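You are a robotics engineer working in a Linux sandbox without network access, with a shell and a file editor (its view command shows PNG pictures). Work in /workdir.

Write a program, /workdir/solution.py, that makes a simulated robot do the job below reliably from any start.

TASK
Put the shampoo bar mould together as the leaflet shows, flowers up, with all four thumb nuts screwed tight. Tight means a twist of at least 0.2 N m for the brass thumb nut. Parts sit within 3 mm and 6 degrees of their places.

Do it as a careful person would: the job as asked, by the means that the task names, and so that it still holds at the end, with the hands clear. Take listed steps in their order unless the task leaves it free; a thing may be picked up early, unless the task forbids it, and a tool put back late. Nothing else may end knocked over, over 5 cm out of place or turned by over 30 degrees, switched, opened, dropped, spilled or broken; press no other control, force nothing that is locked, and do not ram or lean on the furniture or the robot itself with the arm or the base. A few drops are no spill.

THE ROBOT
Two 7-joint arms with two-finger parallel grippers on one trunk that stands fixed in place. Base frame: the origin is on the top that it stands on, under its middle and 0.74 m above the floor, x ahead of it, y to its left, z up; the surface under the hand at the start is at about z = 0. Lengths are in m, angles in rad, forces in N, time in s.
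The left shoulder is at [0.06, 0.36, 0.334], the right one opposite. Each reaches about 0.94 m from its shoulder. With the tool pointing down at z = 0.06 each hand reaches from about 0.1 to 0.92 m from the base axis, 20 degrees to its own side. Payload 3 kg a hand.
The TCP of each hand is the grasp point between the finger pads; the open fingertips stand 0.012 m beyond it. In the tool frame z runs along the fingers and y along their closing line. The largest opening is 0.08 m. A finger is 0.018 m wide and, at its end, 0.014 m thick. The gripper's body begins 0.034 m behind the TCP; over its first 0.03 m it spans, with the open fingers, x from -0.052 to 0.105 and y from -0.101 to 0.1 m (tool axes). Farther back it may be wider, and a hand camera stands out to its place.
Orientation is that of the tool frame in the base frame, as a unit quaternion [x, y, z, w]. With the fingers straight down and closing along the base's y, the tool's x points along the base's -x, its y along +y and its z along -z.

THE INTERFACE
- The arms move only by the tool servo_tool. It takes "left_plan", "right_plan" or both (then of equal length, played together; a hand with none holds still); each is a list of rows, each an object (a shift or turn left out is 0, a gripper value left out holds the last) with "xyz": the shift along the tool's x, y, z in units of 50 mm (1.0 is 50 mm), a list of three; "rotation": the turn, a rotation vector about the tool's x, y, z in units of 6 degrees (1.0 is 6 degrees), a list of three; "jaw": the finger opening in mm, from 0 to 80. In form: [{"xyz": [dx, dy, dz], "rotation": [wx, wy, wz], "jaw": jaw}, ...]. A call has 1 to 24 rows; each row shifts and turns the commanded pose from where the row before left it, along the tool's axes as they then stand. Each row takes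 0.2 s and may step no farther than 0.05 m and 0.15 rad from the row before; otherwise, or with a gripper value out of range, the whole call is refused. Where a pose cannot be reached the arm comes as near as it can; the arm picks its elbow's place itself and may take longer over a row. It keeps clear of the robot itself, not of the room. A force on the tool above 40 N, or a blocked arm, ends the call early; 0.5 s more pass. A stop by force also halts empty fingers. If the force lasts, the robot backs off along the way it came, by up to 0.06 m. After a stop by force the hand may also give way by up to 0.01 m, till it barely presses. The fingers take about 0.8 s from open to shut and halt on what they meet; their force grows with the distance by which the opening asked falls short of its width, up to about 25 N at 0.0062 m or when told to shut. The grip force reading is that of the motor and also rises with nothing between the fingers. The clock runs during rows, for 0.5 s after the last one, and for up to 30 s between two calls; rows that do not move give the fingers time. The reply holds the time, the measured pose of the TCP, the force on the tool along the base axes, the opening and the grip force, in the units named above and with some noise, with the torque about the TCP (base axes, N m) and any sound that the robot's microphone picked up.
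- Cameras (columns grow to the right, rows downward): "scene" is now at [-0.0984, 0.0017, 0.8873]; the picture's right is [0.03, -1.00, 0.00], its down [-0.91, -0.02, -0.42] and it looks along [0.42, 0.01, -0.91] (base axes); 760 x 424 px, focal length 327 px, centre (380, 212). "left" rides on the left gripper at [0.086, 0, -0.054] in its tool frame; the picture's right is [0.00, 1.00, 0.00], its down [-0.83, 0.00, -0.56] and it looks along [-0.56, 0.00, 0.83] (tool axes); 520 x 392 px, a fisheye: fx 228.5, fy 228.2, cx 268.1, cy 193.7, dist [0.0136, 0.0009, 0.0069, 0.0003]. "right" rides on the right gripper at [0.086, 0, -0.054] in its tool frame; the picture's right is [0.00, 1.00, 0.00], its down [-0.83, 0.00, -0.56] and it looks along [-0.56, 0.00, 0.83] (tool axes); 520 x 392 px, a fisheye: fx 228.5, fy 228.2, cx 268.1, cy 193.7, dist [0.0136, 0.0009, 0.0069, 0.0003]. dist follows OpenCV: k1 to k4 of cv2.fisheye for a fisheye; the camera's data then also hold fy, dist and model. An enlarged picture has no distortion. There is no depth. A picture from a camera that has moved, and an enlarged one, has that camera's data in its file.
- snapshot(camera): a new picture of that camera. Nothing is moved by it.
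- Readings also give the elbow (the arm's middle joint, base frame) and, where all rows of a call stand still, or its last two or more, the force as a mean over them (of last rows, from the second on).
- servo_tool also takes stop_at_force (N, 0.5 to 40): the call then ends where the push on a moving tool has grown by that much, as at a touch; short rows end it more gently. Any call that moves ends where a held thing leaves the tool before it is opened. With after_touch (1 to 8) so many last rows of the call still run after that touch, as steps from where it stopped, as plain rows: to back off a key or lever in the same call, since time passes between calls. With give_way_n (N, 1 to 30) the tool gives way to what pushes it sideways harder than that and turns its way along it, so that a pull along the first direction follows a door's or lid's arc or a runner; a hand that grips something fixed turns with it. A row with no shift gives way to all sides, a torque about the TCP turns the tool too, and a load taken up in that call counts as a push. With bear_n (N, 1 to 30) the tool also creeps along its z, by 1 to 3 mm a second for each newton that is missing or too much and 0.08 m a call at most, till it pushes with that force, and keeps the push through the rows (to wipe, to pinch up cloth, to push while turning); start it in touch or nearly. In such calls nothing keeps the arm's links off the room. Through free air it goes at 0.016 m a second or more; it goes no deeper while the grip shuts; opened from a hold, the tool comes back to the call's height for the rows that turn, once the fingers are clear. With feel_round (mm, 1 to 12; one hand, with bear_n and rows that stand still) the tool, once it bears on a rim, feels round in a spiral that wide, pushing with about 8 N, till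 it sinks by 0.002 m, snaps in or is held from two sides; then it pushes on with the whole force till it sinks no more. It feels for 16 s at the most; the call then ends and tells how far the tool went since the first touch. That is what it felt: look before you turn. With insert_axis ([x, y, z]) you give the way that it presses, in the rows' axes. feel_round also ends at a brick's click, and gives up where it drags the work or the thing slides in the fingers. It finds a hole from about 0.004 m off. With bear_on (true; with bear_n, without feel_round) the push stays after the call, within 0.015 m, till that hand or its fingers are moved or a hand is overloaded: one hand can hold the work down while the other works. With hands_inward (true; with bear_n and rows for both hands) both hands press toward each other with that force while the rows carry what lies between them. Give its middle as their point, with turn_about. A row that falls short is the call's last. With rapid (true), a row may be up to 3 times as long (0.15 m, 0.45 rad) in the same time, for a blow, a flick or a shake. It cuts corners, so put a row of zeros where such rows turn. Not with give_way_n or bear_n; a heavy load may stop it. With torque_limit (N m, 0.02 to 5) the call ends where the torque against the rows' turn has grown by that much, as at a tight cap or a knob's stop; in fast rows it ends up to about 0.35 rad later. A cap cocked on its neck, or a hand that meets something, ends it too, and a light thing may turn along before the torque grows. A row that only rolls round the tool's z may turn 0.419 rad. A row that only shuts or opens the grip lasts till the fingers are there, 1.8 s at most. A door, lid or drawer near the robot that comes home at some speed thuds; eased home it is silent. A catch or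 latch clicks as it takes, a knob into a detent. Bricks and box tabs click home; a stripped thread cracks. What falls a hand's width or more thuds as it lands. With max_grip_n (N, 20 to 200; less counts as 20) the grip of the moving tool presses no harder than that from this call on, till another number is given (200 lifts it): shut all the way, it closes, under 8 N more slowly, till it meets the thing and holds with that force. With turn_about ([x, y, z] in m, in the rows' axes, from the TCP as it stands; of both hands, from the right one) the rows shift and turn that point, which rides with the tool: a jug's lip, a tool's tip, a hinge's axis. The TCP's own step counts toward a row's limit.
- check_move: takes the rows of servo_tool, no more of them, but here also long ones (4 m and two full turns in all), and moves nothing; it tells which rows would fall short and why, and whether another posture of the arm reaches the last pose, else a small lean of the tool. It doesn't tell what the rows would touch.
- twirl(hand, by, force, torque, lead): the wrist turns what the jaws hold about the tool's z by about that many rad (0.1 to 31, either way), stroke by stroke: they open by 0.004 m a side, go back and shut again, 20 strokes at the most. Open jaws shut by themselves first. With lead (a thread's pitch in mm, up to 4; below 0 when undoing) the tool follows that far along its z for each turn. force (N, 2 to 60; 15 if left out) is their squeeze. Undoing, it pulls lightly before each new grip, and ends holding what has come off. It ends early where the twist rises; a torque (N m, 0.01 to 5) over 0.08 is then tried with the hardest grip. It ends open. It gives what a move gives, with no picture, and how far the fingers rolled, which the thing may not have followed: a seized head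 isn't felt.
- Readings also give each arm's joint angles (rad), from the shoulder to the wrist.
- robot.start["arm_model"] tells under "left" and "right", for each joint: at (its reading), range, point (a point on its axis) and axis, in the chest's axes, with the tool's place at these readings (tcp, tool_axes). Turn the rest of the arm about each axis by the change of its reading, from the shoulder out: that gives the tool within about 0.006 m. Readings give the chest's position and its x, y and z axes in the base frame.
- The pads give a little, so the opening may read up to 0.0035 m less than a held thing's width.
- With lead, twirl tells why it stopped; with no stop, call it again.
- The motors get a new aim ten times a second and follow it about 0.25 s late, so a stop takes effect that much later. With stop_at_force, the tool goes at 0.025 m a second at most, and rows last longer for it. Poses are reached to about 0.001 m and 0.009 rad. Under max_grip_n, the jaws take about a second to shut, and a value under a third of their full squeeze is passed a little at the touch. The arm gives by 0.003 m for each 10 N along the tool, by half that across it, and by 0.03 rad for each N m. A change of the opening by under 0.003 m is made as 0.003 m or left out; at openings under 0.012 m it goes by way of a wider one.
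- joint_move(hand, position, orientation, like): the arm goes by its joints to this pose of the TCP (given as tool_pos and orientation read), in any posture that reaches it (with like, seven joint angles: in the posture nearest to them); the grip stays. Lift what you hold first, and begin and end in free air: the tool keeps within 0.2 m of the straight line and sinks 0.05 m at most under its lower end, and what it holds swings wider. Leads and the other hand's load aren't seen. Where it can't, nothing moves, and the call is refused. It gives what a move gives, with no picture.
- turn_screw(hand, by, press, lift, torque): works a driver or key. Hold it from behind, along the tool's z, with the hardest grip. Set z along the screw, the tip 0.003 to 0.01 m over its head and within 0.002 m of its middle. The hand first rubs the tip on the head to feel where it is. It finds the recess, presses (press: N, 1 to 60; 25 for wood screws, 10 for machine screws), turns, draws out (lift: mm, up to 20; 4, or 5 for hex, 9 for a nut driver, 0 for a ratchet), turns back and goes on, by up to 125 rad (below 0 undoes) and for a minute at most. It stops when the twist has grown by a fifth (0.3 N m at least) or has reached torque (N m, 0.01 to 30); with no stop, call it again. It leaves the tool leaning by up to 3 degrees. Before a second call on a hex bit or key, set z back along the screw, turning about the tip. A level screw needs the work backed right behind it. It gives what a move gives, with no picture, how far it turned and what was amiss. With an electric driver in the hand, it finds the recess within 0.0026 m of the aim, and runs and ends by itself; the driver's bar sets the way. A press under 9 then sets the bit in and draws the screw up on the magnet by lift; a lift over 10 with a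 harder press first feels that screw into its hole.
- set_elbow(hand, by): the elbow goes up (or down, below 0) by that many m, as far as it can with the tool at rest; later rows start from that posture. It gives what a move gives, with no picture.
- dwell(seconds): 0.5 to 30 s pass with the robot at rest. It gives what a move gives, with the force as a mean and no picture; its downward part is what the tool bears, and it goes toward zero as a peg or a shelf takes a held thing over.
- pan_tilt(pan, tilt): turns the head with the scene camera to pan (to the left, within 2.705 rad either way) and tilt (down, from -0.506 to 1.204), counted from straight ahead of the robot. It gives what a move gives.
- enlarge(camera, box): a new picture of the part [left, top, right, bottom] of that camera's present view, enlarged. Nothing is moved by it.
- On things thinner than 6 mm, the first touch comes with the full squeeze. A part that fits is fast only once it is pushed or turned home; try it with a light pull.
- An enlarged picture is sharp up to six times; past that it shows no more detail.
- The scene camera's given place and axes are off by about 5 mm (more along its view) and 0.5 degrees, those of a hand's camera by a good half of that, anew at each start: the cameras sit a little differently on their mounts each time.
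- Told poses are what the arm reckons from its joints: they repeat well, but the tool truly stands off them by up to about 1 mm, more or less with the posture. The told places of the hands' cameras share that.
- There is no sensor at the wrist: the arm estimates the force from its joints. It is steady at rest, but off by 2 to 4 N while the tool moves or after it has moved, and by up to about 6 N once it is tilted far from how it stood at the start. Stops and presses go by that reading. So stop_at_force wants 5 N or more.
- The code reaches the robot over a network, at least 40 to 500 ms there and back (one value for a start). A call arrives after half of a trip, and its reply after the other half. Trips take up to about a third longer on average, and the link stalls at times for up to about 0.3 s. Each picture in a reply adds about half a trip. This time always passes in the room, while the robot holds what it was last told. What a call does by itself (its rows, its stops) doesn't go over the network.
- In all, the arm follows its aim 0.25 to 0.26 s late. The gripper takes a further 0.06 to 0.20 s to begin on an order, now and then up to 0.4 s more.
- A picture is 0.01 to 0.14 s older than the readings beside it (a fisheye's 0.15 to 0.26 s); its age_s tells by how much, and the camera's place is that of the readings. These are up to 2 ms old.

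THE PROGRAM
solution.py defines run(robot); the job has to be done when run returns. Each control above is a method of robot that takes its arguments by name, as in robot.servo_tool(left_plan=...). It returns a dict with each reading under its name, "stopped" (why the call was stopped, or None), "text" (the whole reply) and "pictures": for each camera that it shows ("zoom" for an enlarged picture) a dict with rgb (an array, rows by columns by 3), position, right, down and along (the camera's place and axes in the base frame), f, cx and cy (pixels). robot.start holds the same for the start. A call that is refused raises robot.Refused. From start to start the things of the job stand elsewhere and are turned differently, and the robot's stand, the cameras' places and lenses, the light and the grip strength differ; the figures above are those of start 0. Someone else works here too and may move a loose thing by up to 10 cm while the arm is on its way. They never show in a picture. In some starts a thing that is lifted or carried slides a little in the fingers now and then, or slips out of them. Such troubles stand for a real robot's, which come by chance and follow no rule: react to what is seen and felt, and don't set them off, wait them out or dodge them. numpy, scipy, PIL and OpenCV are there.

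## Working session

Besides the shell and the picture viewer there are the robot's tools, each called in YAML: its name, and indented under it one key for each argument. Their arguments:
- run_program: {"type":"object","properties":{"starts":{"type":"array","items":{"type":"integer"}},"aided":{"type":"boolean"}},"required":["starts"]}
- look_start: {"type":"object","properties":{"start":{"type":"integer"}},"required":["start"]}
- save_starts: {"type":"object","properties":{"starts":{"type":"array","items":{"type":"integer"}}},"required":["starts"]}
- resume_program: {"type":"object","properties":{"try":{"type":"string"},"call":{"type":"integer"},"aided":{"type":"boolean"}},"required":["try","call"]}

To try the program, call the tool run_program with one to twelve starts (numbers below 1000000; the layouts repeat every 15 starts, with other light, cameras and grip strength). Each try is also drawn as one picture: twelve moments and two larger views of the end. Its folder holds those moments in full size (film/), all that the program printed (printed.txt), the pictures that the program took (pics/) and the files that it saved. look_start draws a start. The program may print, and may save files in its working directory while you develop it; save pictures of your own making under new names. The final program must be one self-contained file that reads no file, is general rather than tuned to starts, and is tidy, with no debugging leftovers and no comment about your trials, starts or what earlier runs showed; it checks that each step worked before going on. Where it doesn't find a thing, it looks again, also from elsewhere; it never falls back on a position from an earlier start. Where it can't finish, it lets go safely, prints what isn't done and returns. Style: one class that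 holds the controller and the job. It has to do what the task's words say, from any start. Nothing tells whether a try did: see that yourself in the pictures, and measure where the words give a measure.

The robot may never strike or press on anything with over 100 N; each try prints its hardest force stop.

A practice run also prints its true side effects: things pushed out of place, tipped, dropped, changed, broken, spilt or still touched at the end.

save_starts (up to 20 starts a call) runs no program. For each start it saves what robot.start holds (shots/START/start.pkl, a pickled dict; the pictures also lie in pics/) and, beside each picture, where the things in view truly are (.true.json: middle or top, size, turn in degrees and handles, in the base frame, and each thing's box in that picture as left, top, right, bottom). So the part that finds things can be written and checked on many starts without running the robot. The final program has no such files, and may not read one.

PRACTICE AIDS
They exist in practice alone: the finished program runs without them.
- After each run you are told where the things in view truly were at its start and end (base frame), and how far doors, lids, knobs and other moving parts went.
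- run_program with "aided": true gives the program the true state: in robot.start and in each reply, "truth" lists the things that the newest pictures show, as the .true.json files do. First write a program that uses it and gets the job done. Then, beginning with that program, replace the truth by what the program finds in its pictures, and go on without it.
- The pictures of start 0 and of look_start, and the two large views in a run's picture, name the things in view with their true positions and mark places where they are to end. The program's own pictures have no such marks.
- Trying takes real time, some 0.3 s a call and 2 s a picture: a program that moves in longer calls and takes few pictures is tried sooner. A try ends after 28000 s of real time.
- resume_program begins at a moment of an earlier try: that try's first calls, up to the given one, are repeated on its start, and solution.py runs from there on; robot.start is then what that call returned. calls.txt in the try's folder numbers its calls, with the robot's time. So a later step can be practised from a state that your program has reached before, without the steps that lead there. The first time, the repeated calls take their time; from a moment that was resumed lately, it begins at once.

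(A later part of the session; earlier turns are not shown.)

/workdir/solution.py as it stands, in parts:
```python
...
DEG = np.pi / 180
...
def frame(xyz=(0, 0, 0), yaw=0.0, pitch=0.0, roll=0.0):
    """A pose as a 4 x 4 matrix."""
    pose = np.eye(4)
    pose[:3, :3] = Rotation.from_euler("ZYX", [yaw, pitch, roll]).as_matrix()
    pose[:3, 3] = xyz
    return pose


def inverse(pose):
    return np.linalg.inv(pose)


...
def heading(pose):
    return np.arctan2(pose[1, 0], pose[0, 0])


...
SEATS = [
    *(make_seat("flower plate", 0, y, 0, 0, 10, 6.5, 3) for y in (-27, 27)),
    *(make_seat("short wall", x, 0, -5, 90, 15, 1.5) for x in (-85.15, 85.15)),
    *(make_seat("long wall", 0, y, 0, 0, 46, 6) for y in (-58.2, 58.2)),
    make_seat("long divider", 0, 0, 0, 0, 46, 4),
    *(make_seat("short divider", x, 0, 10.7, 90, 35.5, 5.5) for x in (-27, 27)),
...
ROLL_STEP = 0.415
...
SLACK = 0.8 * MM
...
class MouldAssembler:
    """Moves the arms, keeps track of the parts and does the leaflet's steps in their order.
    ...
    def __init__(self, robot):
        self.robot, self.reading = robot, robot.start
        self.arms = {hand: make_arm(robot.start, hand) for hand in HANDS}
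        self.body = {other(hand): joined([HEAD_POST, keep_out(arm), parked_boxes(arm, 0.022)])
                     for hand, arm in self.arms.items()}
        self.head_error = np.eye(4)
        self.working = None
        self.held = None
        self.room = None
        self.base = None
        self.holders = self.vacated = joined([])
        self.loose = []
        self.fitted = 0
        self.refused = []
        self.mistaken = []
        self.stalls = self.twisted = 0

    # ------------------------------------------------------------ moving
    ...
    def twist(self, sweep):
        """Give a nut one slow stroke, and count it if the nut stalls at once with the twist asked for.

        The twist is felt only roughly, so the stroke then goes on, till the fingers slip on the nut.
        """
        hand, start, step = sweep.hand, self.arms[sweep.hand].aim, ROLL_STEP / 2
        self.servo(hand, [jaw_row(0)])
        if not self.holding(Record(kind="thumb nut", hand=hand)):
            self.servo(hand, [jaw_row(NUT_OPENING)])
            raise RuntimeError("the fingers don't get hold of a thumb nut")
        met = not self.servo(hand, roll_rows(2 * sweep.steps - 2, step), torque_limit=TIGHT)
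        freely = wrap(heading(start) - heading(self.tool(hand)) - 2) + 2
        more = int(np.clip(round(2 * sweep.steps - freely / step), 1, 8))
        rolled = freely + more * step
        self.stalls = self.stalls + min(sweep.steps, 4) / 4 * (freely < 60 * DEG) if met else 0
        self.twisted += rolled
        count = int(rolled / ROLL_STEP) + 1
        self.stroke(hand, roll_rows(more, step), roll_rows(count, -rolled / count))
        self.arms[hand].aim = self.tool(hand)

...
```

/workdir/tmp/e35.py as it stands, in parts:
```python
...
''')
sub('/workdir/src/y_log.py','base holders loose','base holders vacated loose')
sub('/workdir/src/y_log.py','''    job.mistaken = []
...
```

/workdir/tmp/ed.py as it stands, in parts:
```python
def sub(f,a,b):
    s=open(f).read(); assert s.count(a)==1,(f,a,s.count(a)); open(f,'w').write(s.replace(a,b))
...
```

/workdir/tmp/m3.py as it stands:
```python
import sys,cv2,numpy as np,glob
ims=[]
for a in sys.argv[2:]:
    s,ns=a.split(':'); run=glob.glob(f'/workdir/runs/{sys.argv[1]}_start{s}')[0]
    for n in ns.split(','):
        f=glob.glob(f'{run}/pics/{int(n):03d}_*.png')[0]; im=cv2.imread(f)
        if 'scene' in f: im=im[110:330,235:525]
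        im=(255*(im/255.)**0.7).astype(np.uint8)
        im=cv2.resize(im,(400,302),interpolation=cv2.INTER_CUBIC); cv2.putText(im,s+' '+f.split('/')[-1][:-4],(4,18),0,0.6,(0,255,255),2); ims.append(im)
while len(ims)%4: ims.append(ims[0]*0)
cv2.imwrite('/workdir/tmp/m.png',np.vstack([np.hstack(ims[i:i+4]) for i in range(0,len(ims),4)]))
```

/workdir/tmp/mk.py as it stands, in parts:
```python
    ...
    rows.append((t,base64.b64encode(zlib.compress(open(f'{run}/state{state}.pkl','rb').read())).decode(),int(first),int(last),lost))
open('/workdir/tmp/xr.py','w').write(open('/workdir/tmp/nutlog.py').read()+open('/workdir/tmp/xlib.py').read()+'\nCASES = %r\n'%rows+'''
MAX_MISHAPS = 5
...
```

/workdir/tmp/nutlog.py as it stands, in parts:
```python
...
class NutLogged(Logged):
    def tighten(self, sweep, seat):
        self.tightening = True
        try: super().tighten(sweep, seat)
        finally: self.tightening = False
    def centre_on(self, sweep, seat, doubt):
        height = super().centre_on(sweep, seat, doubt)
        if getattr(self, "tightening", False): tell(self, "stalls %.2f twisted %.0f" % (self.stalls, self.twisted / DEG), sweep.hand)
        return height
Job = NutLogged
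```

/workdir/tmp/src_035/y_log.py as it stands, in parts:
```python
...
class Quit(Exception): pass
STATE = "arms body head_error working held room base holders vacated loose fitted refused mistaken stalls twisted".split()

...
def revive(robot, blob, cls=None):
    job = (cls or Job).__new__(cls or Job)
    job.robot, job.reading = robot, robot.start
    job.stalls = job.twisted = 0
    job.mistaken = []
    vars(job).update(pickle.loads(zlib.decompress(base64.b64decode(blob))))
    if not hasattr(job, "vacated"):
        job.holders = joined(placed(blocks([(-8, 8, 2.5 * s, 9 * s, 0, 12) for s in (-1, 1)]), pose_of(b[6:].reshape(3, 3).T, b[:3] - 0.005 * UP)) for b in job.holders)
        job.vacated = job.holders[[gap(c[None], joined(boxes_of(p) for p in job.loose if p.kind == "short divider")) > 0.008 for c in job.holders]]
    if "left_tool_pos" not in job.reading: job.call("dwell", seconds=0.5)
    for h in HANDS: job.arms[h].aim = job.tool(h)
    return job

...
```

```bash
cd /workdir && export PYTHONPATH=$PYTHONPATH:.:tmp OMP_NUM_THREADS=1; ls shots | head -50 | tr '\n' ' '; for s in 195 197 199; do ls runs/035_start$s/pics | grep png | tr '\n' ' ' | cut -c1-2000; echo; echo; done; sed -n 362,382p solution.py; python tmp/m3.py 035 195:299,302,309,312 197:314,316,324,327 199:258,265,267,271
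```

```text
0 1 10 1004 11 12 13 14 15 18 2 29 3 4 5 6 7 8 9 000_left.png 000_right.png 000_scene.png 005_scene.png 006_zoom.png 007_zoom.png 008_zoom.png 009_zoom.png 012_zoom.png 014_zoom.png 017_zoom.png 021_zoom.png 023_zoom.png 026_zoom.png 028_scene.png 029_zoom.png 030_zoom.png 031_zoom.png 032_zoom.png 036_right.png 040_scene.png 041_zoom.png 042_zoom.png 043_zoom.png 044_zoom.png 048_right.png 050_right.png 061_scene.png 062_zoom.png 063_zoom.png 064_zoom.png 065_zoom.png 069_right.png 071_right.png 080_right.png 082_right.png 085_right.png 088_right.png 091_right.png 098_left.png 100_left.png 108_left.png 110_left.png 114_left.png 117_left.png 124_right.png 127_right.png 135_right.png 137_right.png 140_right.png 143_right.png 149_left.png 152_left.png 160_left.png 162_left.png 165_left.png 168_left.png 173_left.png 175_left.png 183_left.png 185_left.png 188_left.png 191_left.png 196_left.png 198_left.png 206_left.png 208_left.png 211_left.png 214_left.png 218_left.png 221_left.png 225_left.png 227_left.png 235_left.png 237_left.png 240_left.png 244_left.png 248_left.png 250_left.png 258_left.png 260_left.png 263_left.png 266_left.png 271_left.png 273_left.png 280_left.png 282_left.png 286_left.png 289_left.png 292_left.png 295_left.png 299_left.png 302_left.png 309_left.png 311_scene.png 312_zoom.png 313_zoom.png 314_zoom.png 315_zoom.png 318_left.png 328_right.png 330_right.png 337_right.png 339_right.png 342_right.png 346_right.png 351_left.png 353_left.png 360_left.png 362_left.png 366_left.png 369_left.png 373_left.png 375_left.png 382_left.png 385_left.png 388_left.png 391_left.png 395_left.png 397_left.png 404_left.png 411_left.png 417_left.png 419_left.png 427_left.png 437_right.png 439_right.png 446_right.png 448_right.png 452_right.png 454_right.png 457_right.png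 461_right.png 463_right.png 470_right.png 476_right.png 482_right.png 487_right.png 492_right.png 497_right.png 502_right.png 509_right.png 511_right.png 516_right.png 521_right.png 526_right.png 532_right.png 537_right.png 544_left.png 546_left.pn


000_left.png 000_right.png 000_scene.png 005_scene.png 006_zoom.png 007_zoom.png 008_zoom.png 009_zoom.png 012_zoom.png 014_zoom.png 017_zoom.png 022_zoom.png 025_zoom.png 027_zoom.png 030_scene.png 031_zoom.png 032_zoom.png 033_zoom.png 034_zoom.png 040_right.png 042_right.png 051_right.png 054_right.png 057_right.png 061_right.png 069_left.png 072_left.png 080_left.png 083_left.png 086_left.png 090_left.png 097_right.png 100_right.png 108_right.png 110_right.png 114_right.png 117_right.png 120_right.png 123_right.png 126_right.png 129_right.png 133_right.png 140_left.png 142_left.png 150_left.png 152_left.png 155_left.png 159_left.png 162_left.png 165_left.png 171_right.png 173_right.png 183_right.png 185_right.png 188_right.png 191_right.png 195_right.png 198_right.png 202_right.png 205_right.png 208_right.png 211_right.png 215_right.png 218_right.png 222_right.png 225_right.png 232_right.png 234_right.png 238_right.png 241_right.png 245_right.png 247_right.png 255_right.png 257_right.png 260_right.png 263_right.png 268_right.png 270_right.png 277_right.png 280_right.png 283_right.png 286_right.png 291_right.png 293_right.png 300_right.png 302_right.png 306_right.png 309_right.png 314_left.png 316_left.png 324_left.png 326_scene.png 327_zoom.png 328_zoom.png 329_zoom.png 330_zoom.png 333_left.png 341_left.png 344_left.png 351_left.png 353_left.png 356_left.png 359_left.png 364_left.png 366_left.png 373_left.png 375_left.png 378_left.png 381_left.png 387_right.png 389_right.png 396_right.png 398_right.png 401_right.png 405_right.png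 409_right.png 411_right.png 417_right.png 424_right.png 430_right.png 436_right.png 443_left.png 445_left.png 453_left.png 455_left.png 458_left.png 461_left.png 465_left.png 467_left.png 474_left.png 480_left.png 486_left.png 491_left.png 496_left.png 501_left.png 507_left.png 515_right.png 517_right.png 522_right.png 527_right.png 533_right.png 538_right.png 543_right.png 548_right.png 553_right.png 558_right.png 564_right.png 572_le


000_left.png 000_right.png 000_scene.png 005_scene.png 006_zoom.png 007_zoom.png 008_zoom.png 009_zoom.png 012_zoom.png 014_zoom.png 017_zoom.png 021_zoom.png 023_zoom.png 026_zoom.png 028_scene.png 029_zoom.png 030_zoom.png 031_zoom.png 032_zoom.png 036_right.png 038_right.png 047_right.png 049_right.png 053_right.png 056_right.png 061_right.png 063_right.png 072_right.png 074_right.png 077_right.png 081_right.png 086_right.png 088_right.png 097_right.png 099_right.png 102_right.png 106_right.png 112_left.png 114_left.png 122_left.png 125_left.png 128_left.png 131_left.png 136_left.png 138_left.png 146_left.png 148_left.png 152_left.png 155_left.png 159_left.png 161_left.png 169_left.png 171_left.png 175_left.png 178_left.png 182_left.png 184_left.png 192_left.png 194_left.png 198_left.png 201_left.png 205_left.png 208_left.png 215_left.png 217_left.png 221_left.png 224_left.png 228_left.png 230_left.png 238_left.png 240_left.png 244_left.png 247_left.png 251_left.png 255_left.png 258_left.png 265_left.png 267_left.png 270_scene.png 271_zoom.png 272_zoom.png 273_zoom.png 274_zoom.png 277_left.png 287_right.png 289_right.png 297_right.png 299_right.png 302_right.png 305_right.png 311_left.png 313_left.png 320_left.png 322_left.png 325_left.png 329_left.png 333_left.png 335_left.png 343_left.png 345_left.png 348_left.png 350_left.png 352_left.png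 354_left.png 357_left.png 360_left.png 362_left.png 364_left.png 368_left.png 372_left.png 374_left.png 381_left.png 388_left.png 395_right.png 397_right.png 406_right.png 414_right.png 416_right.png 424_right.png 426_right.png 429_right.png 432_right.png 436_right.png 438_right.png 445_right.png 451_right.png 457_right.png 462_right.png 467_right.png 472_right.png 478_right.png 484_right.png 486_right.png 491_right.png 496_right.png 502_right.png 507_right.png 512_right.png 517_right.png 524_left.png 529_left.png 533_left.png 535_left.png 539_left.png 541_left.png 549_left.png 558_left.png 560_left.png 567_left.png 569_left


    return Record(kind=kind, pose=on_mat(pose))


def make_seat(kind, x, y, level, yaw, entry, drop, proud=2.0):
    """A part's place on the base, with three heights over it: where the part first meets its
    guides, from where it may be left to slide down them, and where it may come to rest."""
    return Record(kind=kind, pose=frame(np.array([x, y, BOARD + level]) * MM, yaw * DEG),
                  entry=entry * MM, drop=drop * MM, proud=proud * MM)


SEATS = [
    *(make_seat("flower plate", 0, y, 0, 0, 10, 6.5, 3) for y in (-27, 27)),
    *(make_seat("short wall", x, 0, -5, 90, 15, 1.5) for x in (-85.15, 85.15)),
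    *(make_seat("long wall", 0, y, 0, 0, 46, 6) for y in (-58.2, 58.2)),
    make_seat("long divider", 0, 0, 0, 0, 46, 4),
    *(make_seat("short divider", x, 0, 10.7, 90, 35.5, 5.5) for x in (-27, 27)),
    *(make_seat("clamp bar", x, 0, 46.8, 90, 24, 10) for x in (-100.1, 100.1)),
    *(make_seat("thumb nut", x, y, 59.0, 0, 11.5, 5.8, 7) for x, y in RODS),
]
```

View /workdir/tmp/m.png

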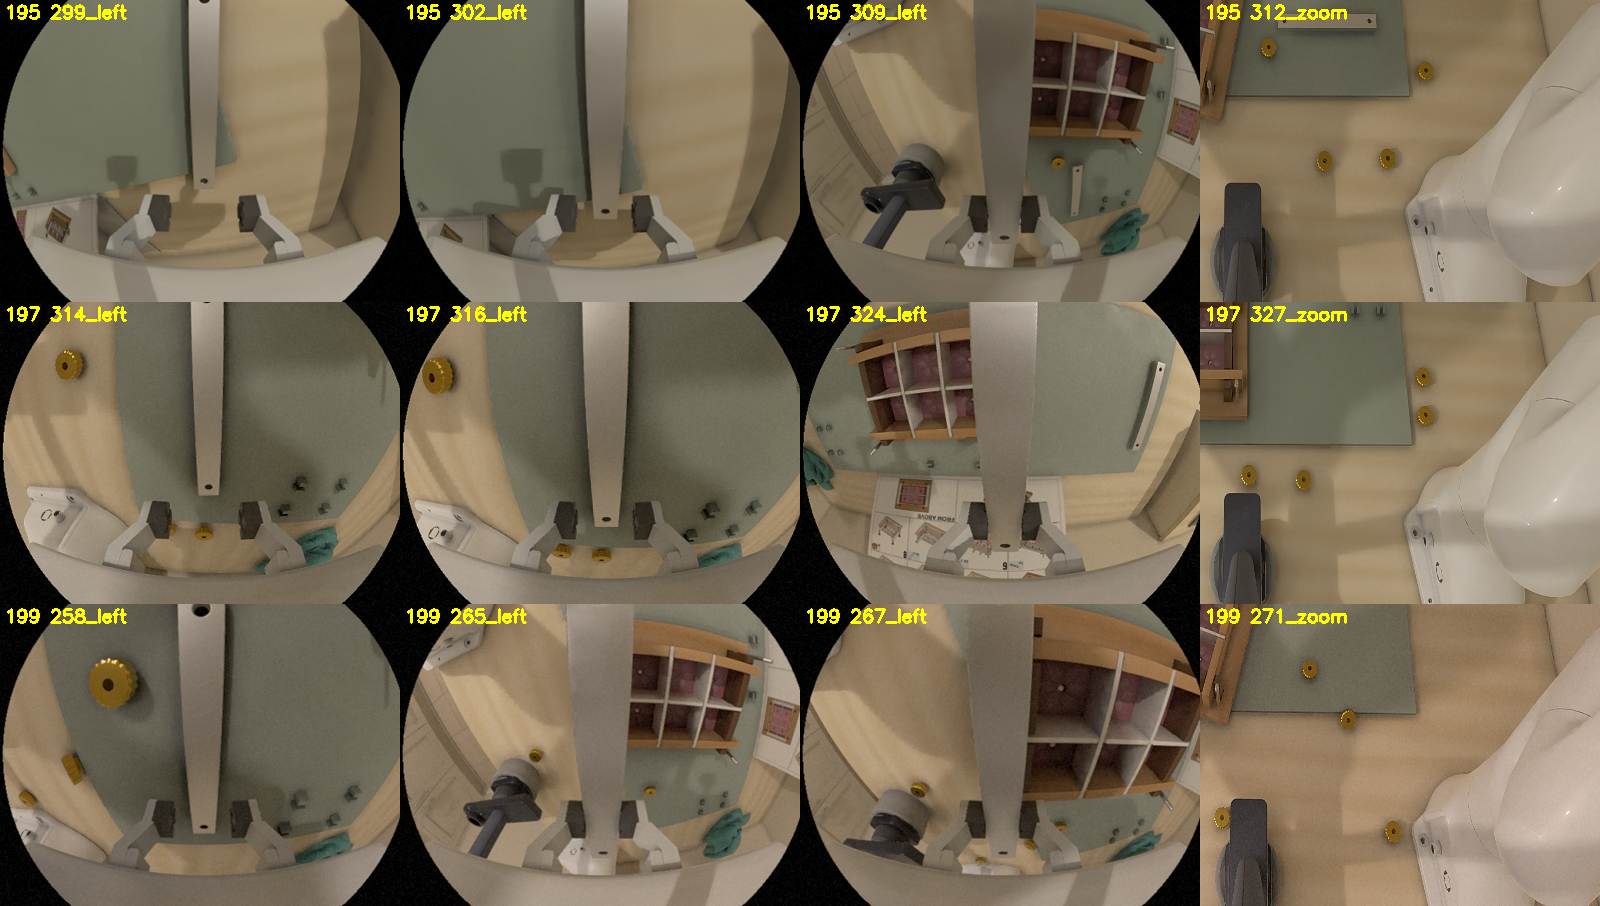

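```bash
cd /workdir && export PYTHONPATH=$PYTHONPATH:.:tmp OMP_NUM_THREADS=1; python - <<'EOF'
from ed import *
sub(M,"""        self.mistaken = []
        self.stalls = self.twisted = 0
""","""        self.mistaken = []
        self.effort = None
""")
sub(M,"""        hand, start, step = sweep.hand, self.arms[sweep.hand].aim, ROLL_STEP / 2
""","""        hand, start, step, effort = sweep.hand, self.arms[sweep.hand].aim, ROLL_STEP / 2, self.effort
""")
sub(M,"""        self.stalls = self.stalls + min(sweep.steps, 4) / 4 * (freely < 60 * DEG) if met else 0
        self.twisted += rolled
""","""        effort.stalls = effort.stalls + min(sweep.steps, 4) / 4 * (freely < 60 * DEG) if met else 0
        effort.twisted += rolled
""")
sub(M,'''    def tighten(self, sweep, seat):
        """Turn a nut on by two turns at least, until it lies on the bar and has stalled several times."""
        for _ in range(120 // sweep.steps + 2):
            self.twist(sweep)
            if self.centre_on(sweep, seat, 1) < 2 * SLACK and self.stalls >= 3 and self.twisted > 4 * np.pi:
                self.stalls = self.twisted = 0
                return
        raise RuntimeError("a thumb nut doesn't get tight")
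''','''    def is_fast(self, seat):
        """Tells whether a nut has had two turns and stalled several times, or has dragged the whole
        mould round its rod, which takes more than the twist asked for."""
        moved = inverse(self.effort.place) @ self.base @ seat.pose
        dragged = -heading(moved) > max(4 * DEG, np.linalg.norm(moved[:2, 3]) / 0.05)
        return dragged or self.effort.stalls >= 3 and self.effort.twisted > 4 * np.pi

    def tighten(self, sweep, seat):
        """Turn a nut on until it lies on the bar and is fast. The effort so far outlasts a mishap."""
        self.effort = self.effort or Record(stalls=0, twisted=0, place=self.base @ seat.pose)
        for _ in range(120 // sweep.steps + 3):
            if self.centre_on(sweep, seat, 1) < 2 * SLACK and self.is_fast(seat):
                self.effort = None
                return
            self.twist(sweep)
        raise RuntimeError("a thumb nut doesn't get tight")
''')
sub('/workdir/src/y_log.py','mistaken stalls twisted"','mistaken effort"')
sub('/workdir/src/y_log.py','job.stalls = job.twisted = 0','job.effort = None')
sub('/workdir/tmp/nutlog.py','self.stalls, self.twisted','self.effort.stalls, self.effort.twisted')
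EOF
./build.sh final; diff solution.py tmp/solution_035.py; awk '{ if (length($0) > 110) print FILENAME": "FNR": "length($0) }' solution.py
python - <<'EOF'
import solution as S, numpy as np
from solution import *
job = MouldAssembler.__new__(MouldAssembler)
def test(b0, b1):
    out=[]
    for seat in SEATS[-4:]:
        job.effort = Record(stalls=0, twisted=0, place=b0 @ seat.pose); job.base = b1
        out.append((np.round((b0 @ seat.pose)[:2,3],3).tolist(), bool(job.is_fast(seat))))
    print(out)
f=lambda x,y,a: frame([x,y,0.018],a*DEG)
test(f(.255,.114,9), f(.243,.126,1))      # pivot about the nut at (0.341, 0.204)
test(f(.255,.114,9), f(.239,.134,-3))
test(f(.255,.114,9), f(.255,.114,9))      # no move
test(f(.255,.114,9), f(.255,.114,3))      # turned about its middle
test(f(.243,.126,1), f(.255,.114,9))      # the other way round
print(bool(Record(a=0)))
EOF
```

```text
2017 solution.py
1051c1051
<         self.effort = None
---
>         self.stalls = self.twisted = 0
1883c1883
<         hand, start, step, effort = sweep.hand, self.arms[sweep.hand].aim, ROLL_STEP / 2, self.effort
---
>         hand, start, step = sweep.hand, self.arms[sweep.hand].aim, ROLL_STEP / 2
1892,1893c1892,1893
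<         effort.stalls = effort.stalls + min(sweep.steps, 4) / 4 * (freely < 60 * DEG) if met else 0
<         effort.twisted += rolled
---
>         self.stalls = self.stalls + min(sweep.steps, 4) / 4 * (freely < 60 * DEG) if met else 0
>         self.twisted += rolled
1898,1904d1897
<     def is_fast(self, seat):
<         """Tells whether a nut has had two turns and stalled several times, or has dragged the whole
<         mould round its rod, which takes more than the twist asked for."""
<         moved = inverse(self.effort.place) @ self.base @ seat.pose
<         dragged = -heading(moved) > max(4 * DEG, np.linalg.norm(moved[:2, 3]) / 0.05)
<         return dragged or self.effort.stalls >= 3 and self.effort.twisted > 4 * np.pi
< 
1906,1911c1899,1900
<         """Turn a nut on until it lies on the bar and is fast. The effort so far outlasts a mishap."""
<         self.effort = self.effort or Record(stalls=0, twisted=0, place=self.base @ seat.pose)
<         for _ in range(120 // sweep.steps + 3):
<             if self.centre_on(sweep, seat, 1) < 2 * SLACK and self.is_fast(seat):
<                 self.effort = None
<                 return
---
>         """Turn a nut on by two turns at least, until it lies on the bar and has stalled several times."""
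>         for _ in range(120 // sweep.steps + 2):
1912a1902,1904
>             if self.centre_on(sweep, seat, 1) < 2 * SLACK and self.stalls >= 3 and self.twisted > 4 * np.pi:
>                 self.stalls = self.twisted = 0
>                 return
[([0.168, 0.023], False), ([0.144, 0.174], False), ([0.366, 0.054], False), ([0.342, 0.205], True)]
[([0.168, 0.023], False), ([0.144, 0.174], False), ([0.366, 0.054], False), ([0.342, 0.205], True)]
[([0.168, 0.023], False), ([0.144, 0.174], False), ([0.366, 0.054], False), ([0.342, 0.205], False)]
[([0.168, 0.023], False), ([0.144, 0.174], False), ([0.366, 0.054], False), ([0.342, 0.205], False)]
[([0.144, 0.048], False), ([0.142, 0.2], False), ([0.344, 0.052], False), ([0.342, 0.204], False)]
True
```

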